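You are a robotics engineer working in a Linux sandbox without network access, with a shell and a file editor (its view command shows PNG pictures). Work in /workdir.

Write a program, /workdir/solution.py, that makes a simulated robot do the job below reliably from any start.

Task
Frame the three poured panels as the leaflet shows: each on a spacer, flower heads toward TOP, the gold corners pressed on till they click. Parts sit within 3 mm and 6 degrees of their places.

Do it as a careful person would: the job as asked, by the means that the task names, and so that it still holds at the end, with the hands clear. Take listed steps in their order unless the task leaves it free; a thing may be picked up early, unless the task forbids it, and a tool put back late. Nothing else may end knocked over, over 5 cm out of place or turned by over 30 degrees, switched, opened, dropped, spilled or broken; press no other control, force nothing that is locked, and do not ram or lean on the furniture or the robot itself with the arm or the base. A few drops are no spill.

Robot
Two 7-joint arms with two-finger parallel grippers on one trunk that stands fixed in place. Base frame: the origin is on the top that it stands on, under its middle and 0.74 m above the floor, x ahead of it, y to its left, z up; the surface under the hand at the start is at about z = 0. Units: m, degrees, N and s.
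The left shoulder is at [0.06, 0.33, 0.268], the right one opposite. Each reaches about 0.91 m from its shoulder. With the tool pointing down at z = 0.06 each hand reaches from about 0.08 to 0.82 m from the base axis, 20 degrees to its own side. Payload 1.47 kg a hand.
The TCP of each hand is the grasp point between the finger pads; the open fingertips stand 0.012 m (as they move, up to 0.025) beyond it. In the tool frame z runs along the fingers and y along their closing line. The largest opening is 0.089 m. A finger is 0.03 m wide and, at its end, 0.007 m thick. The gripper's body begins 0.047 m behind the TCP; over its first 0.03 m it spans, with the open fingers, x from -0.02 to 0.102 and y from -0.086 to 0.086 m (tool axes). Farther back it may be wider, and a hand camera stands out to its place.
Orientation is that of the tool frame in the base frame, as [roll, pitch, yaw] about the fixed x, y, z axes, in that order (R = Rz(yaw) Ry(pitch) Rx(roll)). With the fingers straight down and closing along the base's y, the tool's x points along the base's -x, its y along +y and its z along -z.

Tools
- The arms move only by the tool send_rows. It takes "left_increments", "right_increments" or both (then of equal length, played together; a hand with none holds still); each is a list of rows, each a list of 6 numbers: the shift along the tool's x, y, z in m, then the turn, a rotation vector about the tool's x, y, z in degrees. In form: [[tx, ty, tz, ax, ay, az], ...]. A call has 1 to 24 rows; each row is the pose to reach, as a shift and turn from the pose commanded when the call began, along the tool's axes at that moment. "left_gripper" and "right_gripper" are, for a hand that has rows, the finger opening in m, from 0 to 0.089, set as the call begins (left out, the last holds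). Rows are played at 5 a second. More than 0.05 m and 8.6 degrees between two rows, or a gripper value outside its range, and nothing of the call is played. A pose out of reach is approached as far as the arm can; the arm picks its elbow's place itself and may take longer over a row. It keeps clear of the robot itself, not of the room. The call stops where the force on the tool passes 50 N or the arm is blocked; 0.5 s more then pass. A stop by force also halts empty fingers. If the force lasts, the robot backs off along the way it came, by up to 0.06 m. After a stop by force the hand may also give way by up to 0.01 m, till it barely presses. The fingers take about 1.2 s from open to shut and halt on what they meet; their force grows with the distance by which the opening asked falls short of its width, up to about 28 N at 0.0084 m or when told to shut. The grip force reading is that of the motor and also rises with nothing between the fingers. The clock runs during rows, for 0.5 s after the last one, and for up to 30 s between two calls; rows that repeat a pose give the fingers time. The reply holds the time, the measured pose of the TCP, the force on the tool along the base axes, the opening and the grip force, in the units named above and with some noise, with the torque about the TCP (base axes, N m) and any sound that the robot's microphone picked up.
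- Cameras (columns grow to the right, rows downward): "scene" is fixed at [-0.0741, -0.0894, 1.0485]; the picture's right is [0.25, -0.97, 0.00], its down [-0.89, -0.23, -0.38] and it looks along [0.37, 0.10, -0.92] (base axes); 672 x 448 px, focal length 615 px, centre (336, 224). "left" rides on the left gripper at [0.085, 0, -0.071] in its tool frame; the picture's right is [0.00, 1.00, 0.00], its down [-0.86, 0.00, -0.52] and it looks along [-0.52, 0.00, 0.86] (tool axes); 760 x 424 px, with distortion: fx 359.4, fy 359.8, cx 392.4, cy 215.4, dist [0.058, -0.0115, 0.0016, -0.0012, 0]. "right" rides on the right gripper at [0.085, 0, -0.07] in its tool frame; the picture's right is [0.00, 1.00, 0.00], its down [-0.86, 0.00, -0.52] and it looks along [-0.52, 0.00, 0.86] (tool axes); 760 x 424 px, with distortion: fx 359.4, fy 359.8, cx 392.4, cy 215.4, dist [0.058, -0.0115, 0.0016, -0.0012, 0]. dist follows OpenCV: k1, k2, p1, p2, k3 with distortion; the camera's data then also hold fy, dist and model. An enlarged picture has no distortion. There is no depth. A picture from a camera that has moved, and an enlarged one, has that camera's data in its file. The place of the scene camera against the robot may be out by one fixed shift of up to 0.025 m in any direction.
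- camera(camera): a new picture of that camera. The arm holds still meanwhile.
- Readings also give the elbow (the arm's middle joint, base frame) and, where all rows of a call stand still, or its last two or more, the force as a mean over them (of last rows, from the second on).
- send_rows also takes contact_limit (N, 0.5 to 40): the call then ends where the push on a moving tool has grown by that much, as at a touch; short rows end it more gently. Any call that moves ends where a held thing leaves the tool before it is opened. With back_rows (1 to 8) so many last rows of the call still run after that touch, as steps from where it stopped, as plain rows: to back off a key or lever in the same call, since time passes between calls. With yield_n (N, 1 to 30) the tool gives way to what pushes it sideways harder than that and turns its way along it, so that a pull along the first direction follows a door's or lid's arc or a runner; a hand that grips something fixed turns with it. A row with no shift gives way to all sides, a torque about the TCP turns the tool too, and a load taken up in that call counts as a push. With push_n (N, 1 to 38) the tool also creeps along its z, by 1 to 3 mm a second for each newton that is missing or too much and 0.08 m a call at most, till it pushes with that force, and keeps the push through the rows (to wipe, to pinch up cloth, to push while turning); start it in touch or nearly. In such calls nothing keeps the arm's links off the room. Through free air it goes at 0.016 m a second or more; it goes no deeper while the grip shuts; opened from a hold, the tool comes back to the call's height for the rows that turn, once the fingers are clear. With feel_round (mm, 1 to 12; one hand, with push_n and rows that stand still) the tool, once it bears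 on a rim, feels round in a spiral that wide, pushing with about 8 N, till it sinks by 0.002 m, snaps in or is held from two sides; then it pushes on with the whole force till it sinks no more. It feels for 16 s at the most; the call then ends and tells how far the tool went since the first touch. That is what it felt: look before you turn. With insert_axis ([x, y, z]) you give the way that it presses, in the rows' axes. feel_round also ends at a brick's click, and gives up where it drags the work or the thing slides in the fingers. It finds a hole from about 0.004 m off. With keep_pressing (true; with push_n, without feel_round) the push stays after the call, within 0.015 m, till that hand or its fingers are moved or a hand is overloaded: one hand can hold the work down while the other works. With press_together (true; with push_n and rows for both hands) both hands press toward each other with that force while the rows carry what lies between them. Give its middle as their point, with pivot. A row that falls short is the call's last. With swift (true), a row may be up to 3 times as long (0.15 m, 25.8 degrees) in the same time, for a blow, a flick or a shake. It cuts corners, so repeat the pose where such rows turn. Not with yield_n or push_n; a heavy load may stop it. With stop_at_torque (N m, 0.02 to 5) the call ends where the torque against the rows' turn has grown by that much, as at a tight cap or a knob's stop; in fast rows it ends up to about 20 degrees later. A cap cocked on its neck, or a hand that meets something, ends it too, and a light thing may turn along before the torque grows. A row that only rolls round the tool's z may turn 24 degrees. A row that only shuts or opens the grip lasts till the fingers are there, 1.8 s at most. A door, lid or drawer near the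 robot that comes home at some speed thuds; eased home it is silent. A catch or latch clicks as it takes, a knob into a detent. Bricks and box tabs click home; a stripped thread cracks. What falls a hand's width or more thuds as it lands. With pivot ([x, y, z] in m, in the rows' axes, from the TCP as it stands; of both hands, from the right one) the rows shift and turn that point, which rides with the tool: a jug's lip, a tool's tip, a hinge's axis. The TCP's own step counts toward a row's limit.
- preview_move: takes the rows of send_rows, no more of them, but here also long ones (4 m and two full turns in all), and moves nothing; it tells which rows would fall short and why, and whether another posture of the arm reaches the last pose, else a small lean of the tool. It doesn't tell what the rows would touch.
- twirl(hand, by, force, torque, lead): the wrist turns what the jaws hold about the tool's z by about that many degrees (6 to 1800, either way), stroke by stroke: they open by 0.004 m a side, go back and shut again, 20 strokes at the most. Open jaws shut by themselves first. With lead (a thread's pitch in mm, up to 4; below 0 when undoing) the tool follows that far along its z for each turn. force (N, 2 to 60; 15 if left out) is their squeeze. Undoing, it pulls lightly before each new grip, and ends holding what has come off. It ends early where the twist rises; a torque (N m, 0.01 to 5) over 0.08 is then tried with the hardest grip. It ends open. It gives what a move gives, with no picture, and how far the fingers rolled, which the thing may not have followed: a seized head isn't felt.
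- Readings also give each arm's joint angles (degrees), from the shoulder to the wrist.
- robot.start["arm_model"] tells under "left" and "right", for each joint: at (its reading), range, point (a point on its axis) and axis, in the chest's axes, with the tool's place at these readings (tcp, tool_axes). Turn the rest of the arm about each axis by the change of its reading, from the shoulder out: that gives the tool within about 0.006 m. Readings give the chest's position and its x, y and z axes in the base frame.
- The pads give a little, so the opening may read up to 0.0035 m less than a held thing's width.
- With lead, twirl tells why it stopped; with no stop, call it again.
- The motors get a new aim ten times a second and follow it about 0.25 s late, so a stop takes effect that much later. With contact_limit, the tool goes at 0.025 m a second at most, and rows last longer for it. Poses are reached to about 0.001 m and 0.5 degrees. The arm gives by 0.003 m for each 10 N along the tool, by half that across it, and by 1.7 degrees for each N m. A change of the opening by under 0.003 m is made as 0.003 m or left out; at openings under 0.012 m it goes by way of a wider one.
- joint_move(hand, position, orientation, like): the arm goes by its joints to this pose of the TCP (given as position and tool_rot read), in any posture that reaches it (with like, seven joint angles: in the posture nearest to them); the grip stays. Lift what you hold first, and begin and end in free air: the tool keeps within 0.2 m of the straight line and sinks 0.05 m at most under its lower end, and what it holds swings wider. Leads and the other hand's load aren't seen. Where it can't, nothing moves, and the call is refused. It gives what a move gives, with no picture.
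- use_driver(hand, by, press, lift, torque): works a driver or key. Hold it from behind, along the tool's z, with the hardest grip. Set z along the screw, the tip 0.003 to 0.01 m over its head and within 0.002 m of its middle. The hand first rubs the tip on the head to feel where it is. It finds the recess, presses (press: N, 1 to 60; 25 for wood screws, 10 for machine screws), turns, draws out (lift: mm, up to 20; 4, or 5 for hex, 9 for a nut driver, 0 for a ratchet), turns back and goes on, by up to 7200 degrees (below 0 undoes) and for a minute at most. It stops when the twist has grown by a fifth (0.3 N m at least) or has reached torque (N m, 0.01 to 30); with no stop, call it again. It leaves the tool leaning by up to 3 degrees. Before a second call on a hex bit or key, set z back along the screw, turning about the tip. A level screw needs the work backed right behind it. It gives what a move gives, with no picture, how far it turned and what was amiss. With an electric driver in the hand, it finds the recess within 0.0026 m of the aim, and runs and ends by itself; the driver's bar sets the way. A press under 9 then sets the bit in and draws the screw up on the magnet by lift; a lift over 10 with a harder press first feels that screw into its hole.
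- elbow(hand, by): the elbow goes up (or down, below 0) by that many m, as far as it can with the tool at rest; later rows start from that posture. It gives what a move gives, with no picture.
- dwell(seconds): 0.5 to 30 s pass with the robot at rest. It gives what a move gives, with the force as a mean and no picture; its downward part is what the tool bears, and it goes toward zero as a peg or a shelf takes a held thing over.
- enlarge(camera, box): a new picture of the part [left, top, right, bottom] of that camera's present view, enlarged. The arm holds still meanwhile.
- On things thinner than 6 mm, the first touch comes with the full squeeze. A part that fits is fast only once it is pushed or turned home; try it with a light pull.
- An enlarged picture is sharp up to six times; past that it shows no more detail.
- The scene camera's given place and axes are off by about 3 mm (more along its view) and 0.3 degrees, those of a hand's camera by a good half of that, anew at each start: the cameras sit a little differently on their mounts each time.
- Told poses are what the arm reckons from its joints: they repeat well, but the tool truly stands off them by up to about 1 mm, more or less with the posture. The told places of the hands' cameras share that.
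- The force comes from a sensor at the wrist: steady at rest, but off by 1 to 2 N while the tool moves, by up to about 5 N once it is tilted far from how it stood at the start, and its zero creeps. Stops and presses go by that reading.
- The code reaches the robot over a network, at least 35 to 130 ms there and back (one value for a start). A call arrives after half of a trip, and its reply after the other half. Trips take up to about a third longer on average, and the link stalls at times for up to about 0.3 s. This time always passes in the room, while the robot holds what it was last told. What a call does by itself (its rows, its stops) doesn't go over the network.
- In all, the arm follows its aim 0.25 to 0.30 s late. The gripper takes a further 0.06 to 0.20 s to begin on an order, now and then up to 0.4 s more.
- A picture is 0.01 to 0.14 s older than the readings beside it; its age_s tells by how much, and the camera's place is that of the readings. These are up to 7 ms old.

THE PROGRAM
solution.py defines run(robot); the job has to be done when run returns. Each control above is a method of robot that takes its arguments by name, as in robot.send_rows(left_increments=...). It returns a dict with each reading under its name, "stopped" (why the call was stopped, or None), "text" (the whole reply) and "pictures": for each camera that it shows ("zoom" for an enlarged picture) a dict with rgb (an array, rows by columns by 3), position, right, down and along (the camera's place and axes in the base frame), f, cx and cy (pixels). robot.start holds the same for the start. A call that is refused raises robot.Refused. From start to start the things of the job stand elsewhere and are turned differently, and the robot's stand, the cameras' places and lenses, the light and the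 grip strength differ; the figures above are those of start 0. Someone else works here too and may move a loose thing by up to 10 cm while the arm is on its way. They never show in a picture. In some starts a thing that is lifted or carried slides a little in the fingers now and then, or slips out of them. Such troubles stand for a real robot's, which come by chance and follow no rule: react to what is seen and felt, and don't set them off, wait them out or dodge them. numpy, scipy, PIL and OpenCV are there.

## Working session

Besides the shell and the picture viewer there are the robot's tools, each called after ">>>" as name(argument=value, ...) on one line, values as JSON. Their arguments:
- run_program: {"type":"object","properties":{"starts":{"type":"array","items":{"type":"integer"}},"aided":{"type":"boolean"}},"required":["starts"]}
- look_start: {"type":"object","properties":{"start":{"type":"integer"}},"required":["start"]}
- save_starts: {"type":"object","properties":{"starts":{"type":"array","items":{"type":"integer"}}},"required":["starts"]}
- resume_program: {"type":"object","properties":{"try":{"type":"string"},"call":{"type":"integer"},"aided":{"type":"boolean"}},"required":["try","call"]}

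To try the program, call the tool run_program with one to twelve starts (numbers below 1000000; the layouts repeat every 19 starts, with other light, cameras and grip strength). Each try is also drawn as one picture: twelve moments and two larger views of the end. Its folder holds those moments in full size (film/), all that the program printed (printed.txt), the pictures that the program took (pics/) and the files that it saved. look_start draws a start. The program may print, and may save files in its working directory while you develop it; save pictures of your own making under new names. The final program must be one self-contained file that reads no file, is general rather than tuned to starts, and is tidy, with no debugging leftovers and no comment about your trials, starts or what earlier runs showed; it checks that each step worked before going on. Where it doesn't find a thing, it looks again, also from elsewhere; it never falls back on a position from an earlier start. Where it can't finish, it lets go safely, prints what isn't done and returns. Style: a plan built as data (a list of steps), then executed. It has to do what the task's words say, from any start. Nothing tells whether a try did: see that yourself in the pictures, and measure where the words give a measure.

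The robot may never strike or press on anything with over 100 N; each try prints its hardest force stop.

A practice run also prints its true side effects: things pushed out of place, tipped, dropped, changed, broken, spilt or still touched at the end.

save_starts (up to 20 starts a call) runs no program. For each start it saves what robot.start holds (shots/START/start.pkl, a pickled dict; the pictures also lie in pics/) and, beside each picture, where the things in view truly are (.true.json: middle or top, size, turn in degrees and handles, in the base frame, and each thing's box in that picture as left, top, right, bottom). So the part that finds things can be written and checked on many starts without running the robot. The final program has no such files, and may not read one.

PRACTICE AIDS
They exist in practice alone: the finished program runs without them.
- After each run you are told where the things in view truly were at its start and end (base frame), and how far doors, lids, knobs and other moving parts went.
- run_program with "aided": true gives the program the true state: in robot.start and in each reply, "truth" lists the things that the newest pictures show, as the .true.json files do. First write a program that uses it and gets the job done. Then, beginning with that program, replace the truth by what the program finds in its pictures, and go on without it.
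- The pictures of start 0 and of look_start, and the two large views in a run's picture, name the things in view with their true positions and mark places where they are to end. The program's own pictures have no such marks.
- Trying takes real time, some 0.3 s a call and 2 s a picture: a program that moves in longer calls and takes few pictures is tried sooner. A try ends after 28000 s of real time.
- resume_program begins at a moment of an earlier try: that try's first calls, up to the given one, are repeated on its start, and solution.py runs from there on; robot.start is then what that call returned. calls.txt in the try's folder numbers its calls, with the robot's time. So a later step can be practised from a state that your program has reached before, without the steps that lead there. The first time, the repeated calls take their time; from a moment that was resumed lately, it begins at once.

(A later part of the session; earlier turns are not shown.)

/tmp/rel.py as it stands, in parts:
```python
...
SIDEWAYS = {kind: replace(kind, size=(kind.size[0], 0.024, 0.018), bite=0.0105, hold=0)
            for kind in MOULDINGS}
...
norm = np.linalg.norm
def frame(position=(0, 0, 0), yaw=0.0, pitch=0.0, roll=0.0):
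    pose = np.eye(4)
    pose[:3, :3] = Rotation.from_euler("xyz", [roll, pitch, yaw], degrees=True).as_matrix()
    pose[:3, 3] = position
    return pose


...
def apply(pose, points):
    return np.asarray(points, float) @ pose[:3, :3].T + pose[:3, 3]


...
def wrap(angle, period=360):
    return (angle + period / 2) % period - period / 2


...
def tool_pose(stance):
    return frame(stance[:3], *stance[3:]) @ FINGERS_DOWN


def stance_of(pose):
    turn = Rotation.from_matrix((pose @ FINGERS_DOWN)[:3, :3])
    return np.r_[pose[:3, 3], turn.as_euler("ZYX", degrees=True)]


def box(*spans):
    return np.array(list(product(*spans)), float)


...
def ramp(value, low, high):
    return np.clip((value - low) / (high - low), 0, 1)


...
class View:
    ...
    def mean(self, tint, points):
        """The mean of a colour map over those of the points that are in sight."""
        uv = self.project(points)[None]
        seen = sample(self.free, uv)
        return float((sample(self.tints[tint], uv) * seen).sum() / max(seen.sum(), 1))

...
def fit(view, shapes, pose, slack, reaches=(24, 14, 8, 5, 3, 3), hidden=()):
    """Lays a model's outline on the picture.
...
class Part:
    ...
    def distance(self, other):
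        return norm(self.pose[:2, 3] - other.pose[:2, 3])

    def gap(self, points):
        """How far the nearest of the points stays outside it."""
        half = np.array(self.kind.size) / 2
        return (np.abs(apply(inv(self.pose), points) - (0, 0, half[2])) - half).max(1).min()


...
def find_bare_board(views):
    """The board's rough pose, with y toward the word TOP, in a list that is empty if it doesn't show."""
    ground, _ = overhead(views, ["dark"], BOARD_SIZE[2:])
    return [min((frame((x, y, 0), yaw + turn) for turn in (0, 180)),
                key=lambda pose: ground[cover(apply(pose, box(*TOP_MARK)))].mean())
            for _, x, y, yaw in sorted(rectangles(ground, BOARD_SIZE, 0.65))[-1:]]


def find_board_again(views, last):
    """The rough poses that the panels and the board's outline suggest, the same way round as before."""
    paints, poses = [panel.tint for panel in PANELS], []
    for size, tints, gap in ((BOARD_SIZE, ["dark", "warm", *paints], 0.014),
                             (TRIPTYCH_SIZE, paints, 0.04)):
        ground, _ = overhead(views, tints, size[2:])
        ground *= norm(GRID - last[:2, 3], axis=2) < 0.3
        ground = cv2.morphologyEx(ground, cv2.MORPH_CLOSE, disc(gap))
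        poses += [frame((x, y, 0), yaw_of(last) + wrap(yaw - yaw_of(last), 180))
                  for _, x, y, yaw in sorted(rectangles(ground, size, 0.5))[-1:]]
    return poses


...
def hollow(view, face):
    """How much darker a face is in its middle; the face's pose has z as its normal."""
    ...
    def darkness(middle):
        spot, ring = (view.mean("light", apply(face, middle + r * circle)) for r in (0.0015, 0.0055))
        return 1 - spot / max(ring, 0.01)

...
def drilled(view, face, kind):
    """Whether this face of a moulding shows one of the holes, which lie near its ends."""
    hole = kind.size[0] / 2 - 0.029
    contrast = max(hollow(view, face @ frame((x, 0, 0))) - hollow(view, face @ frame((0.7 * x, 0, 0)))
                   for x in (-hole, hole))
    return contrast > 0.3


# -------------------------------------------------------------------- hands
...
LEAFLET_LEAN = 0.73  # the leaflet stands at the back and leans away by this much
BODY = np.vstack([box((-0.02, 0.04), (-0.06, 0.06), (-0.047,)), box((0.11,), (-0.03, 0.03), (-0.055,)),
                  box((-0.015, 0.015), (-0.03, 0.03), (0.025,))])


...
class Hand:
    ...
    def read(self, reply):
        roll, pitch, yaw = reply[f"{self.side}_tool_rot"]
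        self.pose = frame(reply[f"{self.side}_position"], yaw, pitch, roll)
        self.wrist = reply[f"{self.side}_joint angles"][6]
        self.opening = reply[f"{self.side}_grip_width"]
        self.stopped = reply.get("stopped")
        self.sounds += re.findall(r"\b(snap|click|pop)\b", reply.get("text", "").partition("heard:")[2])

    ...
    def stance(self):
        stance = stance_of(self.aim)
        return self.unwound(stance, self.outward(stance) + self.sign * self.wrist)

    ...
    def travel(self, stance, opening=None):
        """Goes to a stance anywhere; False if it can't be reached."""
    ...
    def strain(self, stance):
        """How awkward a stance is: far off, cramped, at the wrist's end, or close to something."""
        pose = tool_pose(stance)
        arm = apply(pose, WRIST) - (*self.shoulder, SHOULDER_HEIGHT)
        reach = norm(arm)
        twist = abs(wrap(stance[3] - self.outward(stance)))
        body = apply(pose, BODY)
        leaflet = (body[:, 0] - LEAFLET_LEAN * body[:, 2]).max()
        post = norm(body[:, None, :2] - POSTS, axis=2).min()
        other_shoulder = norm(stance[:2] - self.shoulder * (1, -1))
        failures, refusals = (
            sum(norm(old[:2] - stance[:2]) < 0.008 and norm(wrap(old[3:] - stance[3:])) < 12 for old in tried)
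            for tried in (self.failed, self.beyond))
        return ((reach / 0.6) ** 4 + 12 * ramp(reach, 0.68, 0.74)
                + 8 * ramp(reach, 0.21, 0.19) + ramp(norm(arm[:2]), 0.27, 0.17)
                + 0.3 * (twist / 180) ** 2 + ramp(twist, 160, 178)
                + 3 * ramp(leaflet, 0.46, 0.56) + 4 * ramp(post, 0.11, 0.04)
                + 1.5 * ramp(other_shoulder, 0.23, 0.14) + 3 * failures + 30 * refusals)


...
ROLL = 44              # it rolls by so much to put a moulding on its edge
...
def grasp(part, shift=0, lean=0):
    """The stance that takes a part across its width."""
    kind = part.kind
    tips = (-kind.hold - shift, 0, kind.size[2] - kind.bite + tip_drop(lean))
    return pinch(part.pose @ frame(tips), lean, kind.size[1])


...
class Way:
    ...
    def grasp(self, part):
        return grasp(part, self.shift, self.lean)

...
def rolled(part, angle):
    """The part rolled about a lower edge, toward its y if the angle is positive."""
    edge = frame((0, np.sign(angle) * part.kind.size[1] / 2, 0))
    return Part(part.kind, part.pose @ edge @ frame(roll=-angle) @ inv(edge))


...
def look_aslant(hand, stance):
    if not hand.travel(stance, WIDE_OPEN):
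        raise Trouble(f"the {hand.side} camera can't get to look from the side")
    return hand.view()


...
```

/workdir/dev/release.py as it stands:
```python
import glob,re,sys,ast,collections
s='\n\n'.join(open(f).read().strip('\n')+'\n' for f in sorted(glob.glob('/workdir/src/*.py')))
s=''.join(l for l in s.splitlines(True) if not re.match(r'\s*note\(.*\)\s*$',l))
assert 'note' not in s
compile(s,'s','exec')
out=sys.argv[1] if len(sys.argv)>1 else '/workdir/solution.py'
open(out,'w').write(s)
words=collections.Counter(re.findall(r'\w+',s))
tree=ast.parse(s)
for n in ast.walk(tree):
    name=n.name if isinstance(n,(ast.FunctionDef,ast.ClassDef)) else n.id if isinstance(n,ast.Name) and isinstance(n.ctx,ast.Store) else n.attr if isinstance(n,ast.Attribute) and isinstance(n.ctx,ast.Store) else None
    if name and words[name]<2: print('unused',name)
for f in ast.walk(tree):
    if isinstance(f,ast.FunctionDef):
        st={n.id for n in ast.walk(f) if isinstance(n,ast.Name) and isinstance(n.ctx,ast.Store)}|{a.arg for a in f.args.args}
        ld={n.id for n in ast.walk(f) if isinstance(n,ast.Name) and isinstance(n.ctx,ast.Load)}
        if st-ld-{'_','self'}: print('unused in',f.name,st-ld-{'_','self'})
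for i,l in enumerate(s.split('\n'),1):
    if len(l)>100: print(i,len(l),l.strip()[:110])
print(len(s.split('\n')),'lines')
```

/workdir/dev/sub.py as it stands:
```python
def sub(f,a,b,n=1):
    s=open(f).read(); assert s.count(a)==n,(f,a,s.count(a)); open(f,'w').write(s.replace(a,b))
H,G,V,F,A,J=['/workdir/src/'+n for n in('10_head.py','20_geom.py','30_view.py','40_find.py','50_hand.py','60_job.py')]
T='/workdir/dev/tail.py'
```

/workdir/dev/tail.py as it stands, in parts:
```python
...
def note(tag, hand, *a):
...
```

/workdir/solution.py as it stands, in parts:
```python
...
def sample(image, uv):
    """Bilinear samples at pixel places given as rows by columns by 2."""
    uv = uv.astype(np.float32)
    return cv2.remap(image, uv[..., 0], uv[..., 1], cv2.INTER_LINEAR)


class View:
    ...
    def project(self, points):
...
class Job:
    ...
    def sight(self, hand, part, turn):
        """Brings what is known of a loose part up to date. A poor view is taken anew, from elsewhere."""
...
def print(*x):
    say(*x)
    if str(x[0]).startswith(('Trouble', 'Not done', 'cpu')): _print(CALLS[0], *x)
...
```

```bash
cd /workdir && cat src/60_job.py | head -420
```

```text
# -------------------------------------------------------------------- grips

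TIP_LEANS = (60, -30)  # the hand leans from one to the other to tip a corner over
ROLL = 44              # it rolls by so much to put a moulding on its edge
QUARTERS = (0, 90, 180, 270)
LEANS = (0, 15, -15, 30, -25)
LEAST_ROOM = 0.0015    # beside the shut fingers
LEAST_BITE = 0.005


def pinch(pose, lean, width):
    """The stance that has the middle of its fingertips at the pose's origin."""
    return stance_of(pose @ frame(pitch=lean) @ frame((0, 0, fingertip(width))) @ FINGERS_DOWN)


def tip_drop(lean):
    """How far a leaning fingertip's edge hangs below its middle."""
    return 0.015 * abs(np.sin(np.radians(lean)))


def grasp(part, shift=0, lean=0):
    """The stance that takes a part across its width."""
    kind = part.kind
    tips = (-kind.hold - shift, 0, kind.size[2] - kind.bite + tip_drop(lean))
    return pinch(part.pose @ frame(tips), lean, kind.size[1])


@dataclass(frozen=True)
class Way:
    """A way to carry a part: the hand, its turns to the part and to the place, and the grip."""
    hand: Hand
    first: int
    second: int
    shift: float
    lean: float

    def held(self, part):
        """The part with its x along the hand's heading."""
        kind = CROSSWISE if part.kind is LYING and self.first % 180 else part.kind
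        return Part(kind, part.pose @ frame(yaw=self.first))

    def grasp(self, part):
        return grasp(part, self.shift, self.lean)

    def room(self, part, others):
        """The gap between other parts and the shut fingers, which thicken toward the hand."""
        held = self.held(part)
        width = held.kind.size[1]
        fingers = [(x, side * (width / 2 + share * (0.007 + 0.4 * up)), fingertip(width) - up)
                   for x, side, share, up in product((-0.015, 0, 0.015), (-1, 1), (0.3, 1),
                                                     np.arange(0, 0.025, 0.005))]
        points = apply(tool_pose(self.grasp(held)), fingers)
        return min([other.gap(points) for other in others if other.distance(part) < 0.25], default=1)


@dataclass(frozen=True, eq=False)
class Option:
    """The stances that a hand must reach to do a thing, and what else speaks against it."""
    hand: Hand
    stances: tuple
    drawback: float
    plan: object = None

    @property
    def cost(self):
        return self.drawback + sum(map(self.hand.strain, self.stances))


def lookout(part, turn):
    """The stance whose camera has the whole of a part straight below, between open fingers."""
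    pose, size = frame(part.pose[:3, 3], yaw_of(part.pose) + turn), part.kind.size
    x, y, z = apply(pose, (0.056 - max(size[turn % 180 > 0] / 2 - 0.055, 0), 0, 0))
    return stance_at(x, y, max(z, TRAY_FLOOR) + 0.106 + 0.16 * size[0], yaw_of(pose), 20)


def on_top(part, turn, lean):
    """The stance with the shut fingertips, or their lower edge, amid a part's top."""
    back = 0.015 * np.cos(np.radians(lean)) * np.sign(lean)
    tips = frame(yaw=turn) @ frame((-back, 0, part.kind.size[2] + tip_drop(lean)))
    return pinch(part.pose @ tips, lean, 0)


def tipping(part, leans):
    """The stances that take a corner at one lean and set it down at the other, and how far it goes."""
    length, width, height = part.kind.size
    first, second = (tip_drop(lean) + 0.004 for lean in leans)
    along = np.sign(leans[0]) * (second - length / 2)
    take, put = (pinch(part.pose @ frame((along, 0, up)), lean, width)
                 for up, lean in zip((first, second), leans))
    return take, put, along + np.sign(leans[0]) * (first - height / 2)


def rolled(part, angle):
    """The part rolled about a lower edge, toward its y if the angle is positive."""
    edge = frame((0, np.sign(angle) * part.kind.size[1] / 2, 0))
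    return Part(part.kind, part.pose @ edge @ frame(roll=-angle) @ inv(edge))


def overturning(kind, place):
    """The stances that it takes to turn a corner or a moulding over at a place."""
    if kind.upright is CORNER:
        return tipping(Part(LYING, place), TIP_LEANS)[:2]
    return tuple(grasp(rolled(Part(SIDEWAYS[kind.upright], place), angle)) for angle in (-ROLL, ROLL))


def take(hand, part, stance, opening):
    """Takes hold of a part. Fingers that meet something on the way down grip higher, if they can."""
    if not hand.travel(lifted(stance, 0.045), opening=opening):
        hand.failed.append(stance)
        raise Trouble(f"the {hand.side} hand can't get to the {part.kind.name}")
    hand.go(stance, contact_limit=6)
    if hand.pose[2, 3] - stance[2] > part.kind.bite - LEAST_BITE:
        hand.failed.append(stance)
        note("bump", hand, hand.pose[:3, 3] - stance[:3], hand.stopped)
        raise Trouble(f"the fingers can't get round the {part.kind.name}")
    hand.set_opening(0)
    if abs(hand.opening - part.kind.size[1]) > 0.003:
        note("grip", hand)
        hand.set_opening(max(opening, min(hand.opening + 0.008, WIDE_OPEN)))
        raise Trouble(f"the fingers missed the {part.kind.name}")
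    x, _, z, _, pitch, _ = stance_of(inv(hand.pose) @ part.pose)
    hand.load = Part(part.kind, frame((x, 0, z), pitch=pitch) @ FINGERS_DOWN)
    hand.origin = stance_of(hand.pose)


def check_grip(hand):
    if hand.opening < hand.load.kind.size[1] - 0.004:
        name, hand.load = hand.load.kind.name, None
        raise Trouble(f"the {name} slipped out of the fingers")


def follow_load(hand, view):
    """Brings the held part's place in the fingers up to date."""
    found = fit_held(view, hand.load)
    note("hover", hand, view, found)
    if found.share < (0.4 if hand.load.kind in PANELS else 0.55):
        raise Trouble(f"the {hand.load.kind.name} isn't held as it should be")
    hand.load.pose = inv(view.tool) @ found.pose


def carry(hand, stance):
    arrived = hand.travel(stance)
    check_grip(hand)
    if not arrived:
        hand.failed.append(stance)
        raise Trouble(f"the {hand.side} arm can't carry the {hand.load.kind.name} there")


def release(hand, gap):
    hand.set_opening(hand.opening + gap)
    hand.load = None
    hand.rise()


def set_down(hand, stance):
    """Lowers the held part till it stands, and lets go."""
    if hand.go(lifted(stance, 0.012), contact_limit=6):
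        hand.go(lifted(stance, -0.008), contact_limit=4, shift=0.002)
    note("set", hand, hand.pose[:3, 3] - stance[:3])
    release(hand, 0.008)


def look_aslant(hand, stance):
    if not hand.travel(stance, WIDE_OPEN):
        raise Trouble(f"the {hand.side} camera can't get to look from the side")
    return hand.view()


def tip_over(hand, part):
    """Tips a corner a quarter turn, toward its hole."""
    leans = TIP_LEANS
    if part.kind is LYING and not part.half_turned:
        view = look_aslant(hand, lifted(tipping(part, leans[::-1])[0], 0.06))
        end = part.pose @ frame((-LYING.size[0] / 2, 0, LYING.size[2] / 2), pitch=90)
        if hollow(view, end) < 0.31:
            leans = leans[::-1]
    first, second, along = tipping(part, leans)
    take(hand, part, first, part.kind.size[1] + 0.014)
    arrived = hand.go(lifted(first, 0.03)) and hand.go(lifted(second, 0.03))
    check_grip(hand)
    if not arrived:
        raise Trouble(f"the {hand.side} arm can't tip the corner")
    set_down(hand, second)
    part.half_turned = part.kind is INVERTED
    part.kind = CORNER if part.kind is LYING else LYING
    part.pose = part.pose @ frame((along, 0, 0))


def roll_over(hand, part):
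    """Rolls a moulding onto its edge, toward its holes; the upper finger then pushes it over."""
    upright, (_, width, height), side = part.kind.upright, part.kind.size, 1
    if part.kind is SIDEWAYS[upright] and not part.half_turned:
        view = look_aslant(hand, stance_of(tool_pose(grasp(rolled(part, ROLL))) @ frame((0, 0, -0.07))))
        if not drilled(view, part.pose @ frame((0, width / 2, height / 2), roll=-90), upright):
            side = -1
    take(hand, part, grasp(part), width + 0.014)
    arc = [hand.carrying(rolled(part, side * angle).pose) for angle in np.linspace(0, ROLL, 12)]
    arrived = hand.send([lifted(stance, 0.005) for stance in arc + arc[-1:]])
    check_grip(hand)
    if not arrived:
        raise Trouble(f"the {hand.side} arm can't roll the {upright.name}")
    hand.go(lifted(arc[-1], -0.004), 0.002, contact_limit=3)
    note("roll", hand, side, (hand.pose[:3, 3] - arc[-1][:3]) * 1000)
    onward = side * part.pose[:2, 1]
    pushed = shifted(hand.stance, *onward * 0.012)
    hand.load = None
    hand.send(hand.in_steps([pushed], 0.001, 8) + [shifted(pushed, *onward * 2 * up, up)
                                                   for up in np.linspace(0.0015, 0.012, 8)],
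              width + 0.003)
    hand.rise()
    part.half_turned = part.kind is UPTURNED[upright]
    part.kind = upright if part.kind is SIDEWAYS[upright] else SIDEWAYS[upright]
    part.pose = part.pose @ frame((0, side * (width + height) / 2, 0))


def enter_frame(hand, place):
    """Brings a moulding down between its two corners.

    There is hardly any play, so its far end goes in first and is held against that
    corner while the near end follows.
    """
    kind = hand.load.kind
    length = kind.size[0]
    for along, far, near, shift in ((-0.003, 0.010, 0.022, 0.02), (-0.003, -0.007, 0.005, 0.004),
                                    (0.0003, -0.007, 0.005, 0.002), (0.0015, -0.007, -0.006, 0.002),
                                    (0.0002, -0.009, -0.009, 0.002)):
        far_end = frame((length / 2 + along, 0, kind.entry + far - kind.seat),
                        pitch=np.degrees((near - far) / length))
        hand.go(hand.carrying(place @ far_end @ frame((-length / 2, 0, 0))), shift, contact_limit=8)
        note("enter", hand, place)


def insert(hand, place):
    """Lowers the held part onto its pegs or its spacer; True if it went down all the way."""
    kind, home = hand.load.kind, hand.carrying(place)
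    if kind in MOULDINGS:
        enter_frame(hand, place)
    else:
        hand.go(lifted(home, kind.entry + 0.005 - kind.seat), contact_limit=6)
    hand.go(lifted(home, -0.003), 0.002, contact_limit=5)
    note("down", hand, home)
    check_grip(hand)
    for radius in (0.001, 0.002, 0.003):
        left = hand.pose[2, 3] - home[2]
        if not 0.0025 < left < 0.0135:
            break
        circle = [(radius * np.cos(a), radius * np.sin(a)) for a in np.arange(12) * np.pi / 5]
        hand.send([shifted(home, x, y, left) for x, y in circle + [(0, 0)] * 3], push_n=5)
        note("circle", hand, home)
    check_grip(hand)
    return hand.pose[2, 3] - home[2] < 0.003


def press(hand, top, forces):
    """Presses with each force in turn till something clicks; gives the height felt, above top."""
    heard = len(hand.sounds)
    for force in forces:
        if hand.go(lifted(top, 0.004), contact_limit=5):
            hand.send(hand.in_steps([lifted(hand.stance, -0.022)], 0.001, 8), contact_limit=force)
        note("press", hand, top)
        if hand.sounds[heard:]:
            break
    height = hand.pose[2, 3] - top[2]
    hand.rise()
    return height


# ------------------------------------------------------------------ the job

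SURVEY = {"right": (-0.705, -0.525, -0.345, -0.165), "left": (0.485, 0.305, 0.125)}
SURVEY_SHIFTS = ((0, 0), (0.04, 0.045), (-0.03, -0.045))  # no two surveys in a row see the same
HOVER = 0.072  # height of a held part's underside while it and its place are measured
TRIES = 10     # for each step
FRAME = Kind("frame", (*BOARD_SIZE[:2], FRAME_TOP), "dark", 0, 0, 0)


class Job:
    """What is known of the table, and the work on it."""

    def __init__(self, robot):
        self.hands = [Hand(robot, side) for side in SURVEY]
        self.uncalibrated = list(self.hands)
        self.survey_shifts = cycle(SURVEY_SHIFTS)
        self.board = None
        self.loose = []
        self.put_in = []        # the steps whose part has been left in its place
        self.done = []          # those of them that have passed their check
        self.spare_room = None  # where the spacers and panels lay; parts are stood up there

    def place_of(self, step):
        return self.board @ frame((step.x, step.y, step.kind.seat), step.yaw)

    @property
    def in_sight(self):
        """The steps put in, but for spacers that a panel covers."""
        covered = [step.x for step in self.put_in if step.kind in PANELS]
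        return [step for step in self.put_in if not (step.kind is SPACER and step.x in covered)]

    @property
    def placed(self):
        return [Part(step.kind, self.place_of(step)) for step in self.in_sight]

    def others(self, part):
        return [other for other in self.loose if other is not part] + self.placed

    # ---- reaching

    def clear_for(self, hand):
        for other in self.hands:
            if other is not hand and not other.park():
                raise Trouble(f"the {other.side} arm can't get out of the way")

    def easiest(self, options, purpose):
        """The easiest option that is in reach."""
        for _ in range(40):
            option = min(options, key=lambda option: option.cost)
            hand = option.hand
            self.clear_for(hand)
            beyond = [stance for stance in option.stances
                      if hand.strain(stance) > 1 and not hand.can_stand(stance)]
            if not beyond:
                return option
            hand.beyond += beyond
        raise Trouble(f"no arm can {purpose}")

    def visit(self, options, opening, purpose):
        """Goes to the first stance of the easiest option that the arm finds a way to."""
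        for _ in range(4):
            option = self.easiest(options, purpose)
            if option.hand.travel(option.stances[0], opening):
                return option
            note("visit", option.hand, purpose, option.stances[0])
            option.hand.failed.append(option.stances[0])
        raise Trouble(f"no arm can {purpose}")

    def look_at(self, part, wanted_hand, wanted_turn):
        """Brings a camera straight above a part, if possible the hand and the turn wanted."""
        options = [Option(hand, (lookout(part, turn),),
                          2 * (hand is not wanted_hand) + abs(wrap(turn - wanted_turn, 180)) / 90
                          + (turn != wanted_turn) / 2)
                   for hand, turn in product(self.hands, QUARTERS)]
        return self.visit(options, WIDE_OPEN, f"get above the {part.kind.name}").hand

    def above(self, part, wanted_hand):
        """Brings shut fingertips above a part; gives the hand and the stance that touches it."""
        options = []
        for hand, turn, lean in product(self.hands, QUARTERS, LEANS):
            top = on_top(part, turn, lean)
            drawback = abs(lean) / 8 + (hand is not wanted_hand)
            drawback += abs(wrap(top[3] - hand.stance[3])) / 360
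            options.append(Option(hand, (lifted(top, 0.02), top), drawback))
        option = self.visit(options, 0, f"touch the {part.kind.name}")
        return option.hand, option.stances[1]

    # ---- looking

    def survey(self):
        """Looks the whole table over for the board and the loose parts."""
        views, shift = [], next(self.survey_shifts)
        for hand in self.hands:
            self.clear_for(hand)
            stances = [stance_at(0.3, y, 0.26, 90 * hand.sign, 20) for y in SURVEY[hand.side]]
            pictures = [hand.picture() for stance in stances
                        if hand.travel(shifted(stance, *shift), WIDE_OPEN)]
            if pictures and hand.white is None:
                hand.white = np.median([table_colour(p["rgb"]) for p in pictures], 0)
            views += [hand.view(picture) for picture in pictures]
        guesses = find_board_again(views, self.board) if self.put_in else find_bare_board(views)
        if self.uncalibrated:
            if not guesses:
                raise Trouble("the board isn't in sight")
            self.board = guesses[0]
            while self.uncalibrated:
                self.calibrate(self.uncalibrated[-1])
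                self.uncalibrated.pop()
        else:
            self.view_board([*guesses, self.board])
        wanted = [step.kind.name for step in PLAN if step not in self.put_in]
        self.loose = find_parts(views, [kind for kind in KINDS if kind.name in wanted], self.placed)
        flat = [part.pose[:2, 3] for part in self.loose if part.kind in (SPACER, *PANELS)]
        if flat and self.spare_room is None:
            self.spare_room = (np.min(flat, 0) + np.max(flat, 0)) / 2
        note("survey", hand, self)

    def calibrate(self, hand):
        """Finds how the camera truly sits on the hand, from the board seen from three sides."""
        self.clear_for(hand)
        middle = self.board[:2, 3]
        views = [hand.view() for turn in (-120, 0, 120)
                 if hand.travel(stance_at(*middle, 0.19, hand.outward(middle) + turn, 20))]
        fits = [fit_board(view, self.board, slack=(0.005, 0.005, 0.003, 0.3, 0.3, 2))
                for view in views]
        if None in fits:
            raise Trouble("the board's pegs don't show where they should")

        def moved(values):
            return self.board @ frame((*values[6:8], 0), values[8])

        def errors(values):
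            for view in views:
                view.correct(nudge(values[:6]))
            return np.concatenate(
                [found.edges.errors(view, moved(values)) * np.sqrt(found.edges.weights)
                 for view, found in zip(views, fits)] + [values[:3] / 0.002, values[3:6] / 0.2])

        scale = [0.001] * 3 + [0.1] * 3 + [0.001, 0.001, 0.1]
        values = least_squares(errors, np.zeros(9), loss="soft_l1", f_scale=0.7, x_scale=scale).x
        hand.mount_fix, self.board = nudge(values[:6]), moved(values)
        note("calib", hand, values, fits)

    def view_board(self, guesses):
        """Measures the board in a view of the whole of it, and gives that view."""
        middle, yaw = guesses[0][:2, 3], yaw_of(guesses[0])
        options = [Option(hand, (stance_at(*middle, 0.21, yaw + turn, 20),), 0)
                   for hand, turn in product(self.hands, (90, -90))]
        view = self.visit(options, WIDE_OPEN, "get above the board").hand.view()
        shapes = RIM_SHAPES + [(apply(inv(self.board) @ part.pose, bevelled(part.kind.size)),
                                part.kind.tint, 1) for part in self.placed]
        fits = [fit(view, shapes, guess, (0.01, 0.01, 0, 0, 0, 3), (16, 10, 6, 3)) for guess in guesses]
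        note("whole", None, view, fits, self.board)
```

```bash
cd /workdir && cat src/60_job.py | tail -n +421
```

```text
        best = max(fits, key=lambda found: found.count)
        if best.share < 0.25:
            raise Trouble("the board isn't where it seemed to be")
        self.board = best.pose
        self.follow_board(view)
        return view

    def follow_board(self, view, *hiding):
        """Brings the board's pose up to date from the pegs; False if they don't show as they should."""
        found = fit_board(view, self.board, [part.solid for part in (*self.placed, *hiding)])
        note("board", None, view, found, self.board)
        if found is not None:
            self.board = found.pose
        return found is not None

    def sight(self, hand, part, turn):
        """Brings what is known of a loose part up to date. A poor view is taken anew, from elsewhere."""
        kinds = [kind for kind in KINDS if kind.tint == part.kind.tint]
        for _ in range(4):
            looker = self.look_at(part, hand, turn)
            view = looker.view()
            seen = [other for other in find_parts([view], kinds, self.placed)
                    if other.kind.name == part.kind.name]
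            found, share = min(seen, key=part.distance, default=None), 0
            if found is not None:
                on_board = Part(FRAME, self.board).gap([found.pose[:3, 3]]) < 0
                found, share = settle(view, found, BOARD_SIZE[2] if on_board else TRAY_FLOOR)
            note("sight", looker, view, found or part, share)
            if share < 0.5:
                looker.failed.append(looker.stance)
                continue
            moved = part.distance(found)
            part.kind, part.pose = found.kind, found.pose
            if moved < 0.012:
                return
        raise Trouble(f"the {part.kind.name} isn't where it was")

    def sits(self, view, step):
        """Whether the view shows the step's part in its place, and the right way round."""
        kind, place = step.kind, self.place_of(step)
        endways = 0.002 * (kind not in MOULDINGS)  # their ends don't show against the corners
        found = fit(view, shape_of(kind), place, (endways, 0.002, 0, 0, 0, 2), (8, 5, 3, 3))
        error = inv(place) @ found.pose
        note("check", None, view, found, error, step)
        if kind in PANELS and crown(view, place @ frame((0, 0, kind.size[2]))) < -CLEAR_LEAD:
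            return False
        face = box(*(np.linspace(-0.4, 0.4, 9) * side for side in kind.size[:2]), kind.size[2:])
        shows = found.share > 0.35 or view.mean(kind.tint, apply(found.pose, face)) > 0.9
        return shows and norm(error[:2, 3]) < 0.005 and abs(yaw_of(error)) < 4

    def shows_in_place(self, step, hand, turn):
        """Looks at a step's place from close by, and from other sides if the part doesn't show."""
        for _ in range(3):
            looker = self.look_at(Part(step.kind, self.place_of(step)), hand, turn)
            view = looker.view()
            self.follow_board(view)
            if self.sits(view, step):
                return True
            looker.failed.append(looker.stance)
        return False

    # ---- choosing

    def ways(self, part, place):
        """The options for bringing a part to a place."""
        turns, shifts, leans = QUARTERS[::2], (0, 0.015, 0.03, 0.045), LEANS[:4]
        if part.kind.upright is CORNER:
            turns, shifts, leans = QUARTERS, (0,), LEANS
        others, options = self.others(part), []
        for values in product(self.hands, turns, turns, shifts, leans):
            way = Way(*values)
            if (way.first - way.second) % part.kind.symmetry == 0:
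                held = way.held(part)
                stances = way.grasp(held), way.grasp(Part(held.kind, place @ frame(yaw=way.second)))
                drawback = (25 * way.shift + abs(way.lean) / 10 + (held.kind is CROSSWISE)
                            + 6 * ramp(way.room(part, others), 0.005, 0))
                options.append(Option(way.hand, stances, drawback, way))
        return options

    def choose(self, part, place):
        option = self.easiest(self.ways(part, place), f"bring the {part.kind.name} to its place")
        note("way", option.hand, part.kind.name, *list(vars(option.plan).values())[1:], round(option.cost, 1))
        return option.plan

    def stage(self, part):
        """The hand and the place that suit best for standing a part up."""
        others, options = self.others(part) + [Part(FRAME, self.board)], []
        for offset, yaw in product(box((-0.03, 0, 0.03), (-0.03, 0, 0.03)), range(0, 360, 30)):
            place = frame((*self.spare_room + offset, TRAY_FLOOR), yaw)
            stances = overturning(part.kind, place)
            body = np.vstack([Part(part.kind, place).girdle]
                             + [apply(tool_pose(stance), BODY) for stance in stances])
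            drawback = 10 * norm(offset) + 6 * ramp(min(other.gap(body) for other in others), 0.04, 0)
            options += [Option(hand, stances, drawback, place) for hand in self.hands]
        option = min(options, key=lambda option: option.cost)
        return option.hand, option.plan

    def pick_for(self, step):
        """The loose part that suits a step best. One that is half stood up comes first."""
        missing = sum(other.kind is step.kind and other not in self.put_in for other in PLAN)
        spares = [part for part in self.loose if part.kind.name == step.kind.name][:missing]
        if not spares:
            raise Trouble(f"no {step.kind.name} is in sight")

        def cost(part):
            staged = (step.kind in (CORNER, *MOULDINGS)
                      and norm(part.pose[:2, 3] - self.spare_room) < 0.06)
            easiest = min(option.cost for option in self.ways(part, self.place_of(step)))
            return easiest + 20 * (part.kind is not step.kind) - 40 * staged

        return min(spares, key=cost)

    # ---- moving parts

    def make_room(self, way, part):
        """Drags a part clear of its neighbours, with the shut fingertips on its top."""
        others = self.others(part)
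        hand, top = self.above(part, way.hand)

        def cost(shift):
            half, moved = (Part(part.kind, frame(shift * k) @ part.pose) for k in (0.5, 1))
            clash = min(other.gap(np.vstack([half.girdle, moved.girdle])) for other in others)
            return (6 * ramp(way.room(moved, others), 0.008, 0) + 10 * ramp(clash, 0, -0.003)
                    + 40 * norm(shift) + hand.strain(shifted(top, *shift)))

        shift = min((part.pose[:3, :3] @ frame(yaw=turn)[:3, 0] * (length, length, 0)
                     for length, turn in product((0.015, 0.03, 0.045), range(0, 360, 45))), key=cost)
        hand.failed.append(shifted(top, *shift))
        hand.go(lifted(top, -0.006), 0.002, contact_limit=3)
        if hand.stopped:
            start = lifted(hand.stance, -0.001)
            hand.go(start)
            hand.go(shifted(start, *shift), 0.003, contact_limit=12)
            part.pose = frame((*(hand.pose[:2, 3] - start[:2]), 0)) @ part.pose
        note("drag", hand, shift * 1000, str(hand.stopped)[:20])
        hand.rise()

    def fetch(self, part, place):
        """Takes up a part for a place, and gives the way; None if something else has to come first."""
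        kind, looked = part.kind, []
        way = self.choose(part, place)
        while way.hand not in looked:
            looked.append(way.hand)
            self.sight(way.hand, part, way.first)
            if part.kind is not kind:
                return None
            way = self.choose(part, place)
        held, room = way.held(part), way.room(part, self.others(part))
        if room < LEAST_ROOM:
            self.make_room(way, part)
            return None
        spread = np.clip(2 * room - 0.003, 0.005, 0.014)
        take(way.hand, held, way.grasp(held), held.kind.size[1] + spread)
        return way

    def stand_up(self, part):
        """Brings a corner or a moulding to the spare room, and turns it over by a quarter."""
        hand, place = self.stage(part)

        def turn_to_stage():
            turn = wrap(yaw_of(place) - yaw_of(part.pose))
            rest = wrap(turn, part.kind.symmetry)
            there = abs(rest) < 15 and norm(part.pose[:2, 3] - place[:2, 3]) < 0.02
            return round(turn - rest) % 360 if there else None

        if turn_to_stage() is None:
            way = self.fetch(part, place)
            if way is None:
                return
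            stance = way.hand.carrying(place @ frame(yaw=way.second))
            carry(way.hand, lifted(stance, 0.04))
            set_down(way.hand, stance)
            part.pose, part.half_turned = place, False
        self.sight(hand, part, turn_to_stage())
        if part.kind is part.kind.upright or turn_to_stage() is None:
            return
        part.pose = frame((*part.pose[:2, 3], TRAY_FLOOR), yaw_of(part.pose) + turn_to_stage())
        self.clear_for(hand)
        try:
            (tip_over if part.kind.upright is CORNER else roll_over)(hand, part)
        except Trouble:
            hand.failed += overturning(part.kind, place)
            raise

    def seat(self, hand, step, turn):
        """Puts the held part in, measuring it and its place anew before each attempt."""
        kind = step.kind
        inward = 0.025 * np.sign((step.x, step.y)) * (kind in MOULDINGS)  # so that its pegs show
        for _ in range(4):
            hover = self.board @ frame((*((step.x, step.y) - inward), HOVER), step.yaw + turn)
            carry(hand, hand.carrying(hover))
            view = hand.view()
            follow_load(hand, view)
            if not self.follow_board(view, Part(kind, view.tool @ hand.load.pose)):
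                raise Trouble("the board isn't where it was")
            if insert(hand, self.place_of(step) @ frame(yaw=turn)):
                release(hand, 0.005)
                return
        hand.failed.append(hand.carrying(self.place_of(step) @ frame(yaw=turn)))
        raise Trouble(f"the {kind.name} won't go home")

    def bring(self, step):
        """Gets a part ready for a step and puts it in; gives the way that it was carried."""
        part = self.pick_for(step)
        for _ in range(8):
            if part.kind is not step.kind:
                self.stand_up(part)
            elif way := self.fetch(part, self.place_of(step)):
                self.seat(way.hand, step, way.second)
                self.loose.remove(part)
                self.put_in.append(step)
                return way
        raise Trouble(f"the {step.kind.name} can't be got ready")

    def check(self, step, hand=None, turn=0, firm=True):
        """Looks at a part that has been put in, then presses it home and feels its height."""
        if self.shows_in_place(step, hand, turn):
            hand, top = self.above(Part(step.kind, self.place_of(step)), hand)
            height = press(hand, top, (18, 32) if firm and step.kind is CORNER else (5,))
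            if -0.005 < height < 0.0025:
                self.done.append(step)
                return
        self.put_in.remove(step)
        raise Trouble(f"the {step.kind.name} doesn't sit in its place")

    def do(self, step):
        """Carries out one step of the plan, and checks it."""
        if step in self.put_in:
            self.check(step)
        else:
            way = self.bring(step)
            self.check(step, way.hand, way.second)

    def inspect(self):
        """Looks the finished frame over, and checks anew whatever is in doubt."""
        view = self.view_board([self.board])
        popped = any("pop" in hand.sounds for hand in self.hands)
        doubtful = [step for step in self.in_sight
                    if not self.sits(view, step) or (popped and step.kind is CORNER)]
        for step in doubtful:
            self.done.remove(step)
            self.check(step, firm=popped)

    def let_go(self):
        """Puts back whatever is held, and lifts the hands."""
        for hand in self.hands:
            if hand.load is not None:
                hand.travel(lifted(hand.origin, 0.04))
                set_down(hand, hand.origin)
            hand.rise()


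def run(robot):
    job = Job(robot)
    for hand in job.hands:
        x, y, _, heading = hand.stance[:4]
        hand.go(stance_at(min(x, 0.3), y, 0.22, heading))
    troubles, unsure = Counter(), True
    while max(troubles.values(), default=0) < TRIES:
        step = next((step for step in PLAN if step not in job.done), None)
        try:
            if unsure:
                job.survey()
            unsure = False
            if step is None:
                job.inspect()
                break
            job.do(step)
        except (Trouble, robot.Refused) as trouble:
            print(f"Trouble: {trouble}.")
            job.let_go()
            troubles[step] += 1
            unsure = True
    for hand in job.hands:
        hand.park()
    for step in PLAN:
        if step not in job.done:
            print(f"Not done: the {step.kind.name} at ({step.x}, {step.y}) on the board.")
```

```bash
cd /workdir && cp -r src /tmp/src_pre_tidy && grep -n "sees(" src/*.py dev/tail.py; cat > /tmp/ed.py <<'EOF'
exec(open('/workdir/dev/sub.py').read())
sub(F,'''    """The board's rough pose, with y toward the word TOP, in a list that is empty if it doesn't show."""''',
'''    """The board's rough pose, with y toward the word TOP, as a list of one or none."""''')
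sub(F,'''    """The rough poses that the panels and the board's outline suggest, the same way round as before."""''',
'''    """The rough poses that the panels and the outline suggest, the same way round as before."""''')
sub(F,'''        spot, ring = (view.mean("light", apply(face, middle + r * circle)) for r in (0.0015, 0.0055))
''','''        spot, ring = (view.mean("light", apply(face, middle + radius * circle))
                      for radius in (0.0015, 0.0055))
''')
sub(F,'''    contrast = max(hollow(view, face @ frame((x, 0, 0))) - hollow(view, face @ frame((0.7 * x, 0, 0)))
                   for x in (-hole, hole))
    note("holes", None, round(contrast, 2))
    return contrast > 0.3
''','''    return any(hollow(view, face @ frame((x, 0, 0)))
               > hollow(view, face @ frame((0.7 * x, 0, 0))) + 0.3 for x in (-hole, hole))
''')
sub(A,'''BODY = np.vstack([box((-0.02, 0.04), (-0.06, 0.06), (-0.047,)), box((0.11,), (-0.03, 0.03), (-0.055,)),
                  box((-0.015, 0.015), (-0.03, 0.03), (0.025,))])
''','''BODY = np.vstack([box((-0.02, 0.04), (-0.06, 0.06), (-0.047,)),     # the gripper,
                  box((0.11,), (-0.03, 0.03), (-0.055,)),           # its camera
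                  box((-0.015, 0.015), (-0.03, 0.03), (0.025,))])   # and its fingers
''')
sub(A,'''        self.sounds += re.findall(r"\\b(snap|click|pop)\\b", reply.get("text", "").partition("heard:")[2])
''','''        heard = reply.get("text", "").partition("heard:")[2]
        self.sounds += re.findall(r"\\b(snap|click|pop)\\b", heard)
''')
sub(A,'''            sum(norm(old[:2] - stance[:2]) < 0.008 and norm(wrap(old[3:] - stance[3:])) < 12 for old in tried)
''','''            sum(norm(old[:2] - stance[:2]) < 0.008 and norm(wrap(old[3:] - stance[3:])) < 12
                for old in tried)
''')
sub(J,'''        return min([other.gap(points) for other in others if other.distance(part) < 0.25], default=1)
''','''        near = [other for other in others if other.distance(part) < 0.25]
        return min([other.gap(points) for other in near], default=1)
''')
sub(J,'''    """The stances that take a corner at one lean and set it down at the other, and how far it goes."""''',
'''    """The stances that take a corner at one lean and put it down at the other, and its travel."""''')
sub(J,'''    return tuple(grasp(rolled(Part(SIDEWAYS[kind.upright], place), angle)) for angle in (-ROLL, ROLL))
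''','''    part = Part(SIDEWAYS[kind.upright], place)
    return grasp(rolled(part, -ROLL)), grasp(rolled(part, ROLL))
''')
sub(J,'''    """Takes hold of a part. Fingers that meet something on the way down grip higher, if they can."""''',
'''    """Takes hold of a part. Fingers that are stopped on the way down grip higher, if they can."""''')
sub(J,'''        view = look_aslant(hand, stance_of(tool_pose(grasp(rolled(part, ROLL))) @ frame((0, 0, -0.07))))
''','''        aslant = tool_pose(grasp(rolled(part, ROLL))) @ frame((0, 0, -0.07))
        view = look_aslant(hand, stance_of(aslant))
''')
sub(J,'''        fits = [fit(view, shapes, guess, (0.01, 0.01, 0, 0, 0, 3), (16, 10, 6, 3)) for guess in guesses]
''','''        fits = [fit(view, shapes, guess, (0.01, 0.01, 0, 0, 0, 3), (16, 10, 6, 3))
                for guess in guesses]
''')
sub(J,'''        """Brings the board's pose up to date from the pegs; False if they don't show as they should."""''',
'''        """Brings the board's pose up to date from the pegs; False if they aren't there."""''')
sub(J,'''        """Brings what is known of a loose part up to date. A poor view is taken anew, from elsewhere."""''',
'''        """Brings what is known of a loose part up to date. After a poor view it looks elsewhere."""''')
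sub(J,'''            drawback = 10 * norm(offset) + 6 * ramp(min(other.gap(body) for other in others), 0.04, 0)
''','''            gap = min(other.gap(body) for other in others)
            drawback = 10 * norm(offset) + 6 * ramp(gap, 0.04, 0)
''')
sub(J,'''        shift = min((part.pose[:3, :3] @ frame(yaw=turn)[:3, 0] * (length, length, 0)
                     for length, turn in product((0.015, 0.03, 0.045), range(0, 360, 45))), key=cost)
''','''        shifts = [part.pose[:3, :3] @ frame(yaw=turn)[:3, 0] * (length, length, 0)
                  for length, turn in product((0.015, 0.03, 0.045), range(0, 360, 45))]
        shift = min(shifts, key=cost)
''')
sub(J,'''        """Takes up a part for a place, and gives the way; None if something else has to come first."""''',
'''        """Takes up a part for a place, and gives the way; None if it isn't ready for that."""''')
EOF
python3 /tmp/ed.py && python3 dev/release.py /tmp/rel.py
```

```text
src/30_view.py:93:    def sees(self, points):
unused run
1535 lines
```

```bash
cd /workdir && cat > /tmp/ed.py <<'EOF'
exec(open('/workdir/dev/sub.py').read())
sub(V,'''
    def sees(self, points):
        """The share of the points that are in sight."""
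        return float(sample(self.free, self.project(points)[None]).mean())
''','')
EOF
python3 /tmp/ed.py && python3 dev/release.py && python3 -m pyflakes solution.py 2>&1 | head; cp -r src /tmp/src_032; grep -n -i "start\b\|trial\|debug\|truth" solution.py | head -30; python3 -c "
for s in range(200,224): print(s, s%19, end='; ')"
```

```text
unused run
1531 lines
python3.13: No module named pyflakes
655:def route(start, goal):
657:    leave, arrive = (lifted(stance, max(CARRY_HEIGHT - stance[2], 0)) for stance in (start, goal))
658:    if abs(start[3] - goal[3]) < 30 and norm(start[:2] - goal[:2]) < 0.15:
660:    least = TURN_HEIGHT if abs(start[4]) > 5 else CARRY_HEIGHT
674:        self.read(robot.start)
676:        self.mount = inv(self.pose) @ camera_pose(robot.start["pictures"][side])
1384:            start = lifted(hand.stance, -0.001)
1385:            hand.go(start)
1386:            hand.go(shifted(start, *shift), 0.003, contact_limit=12)
1387:            part.pose = frame((*(hand.pose[:2, 3] - start[:2]), 0)) @ part.pose
200 10; 201 11; 202 12; 203 13; 204 14; 205 15; 206 16; 207 17; 208 18; 209 0; 210 1; 211 2; 212 3; 213 4; 214 5; 215 6; 216 7; 217 8; 218 9; 219 10; 220 11; 221 12; 222 13; 223 14; 
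```

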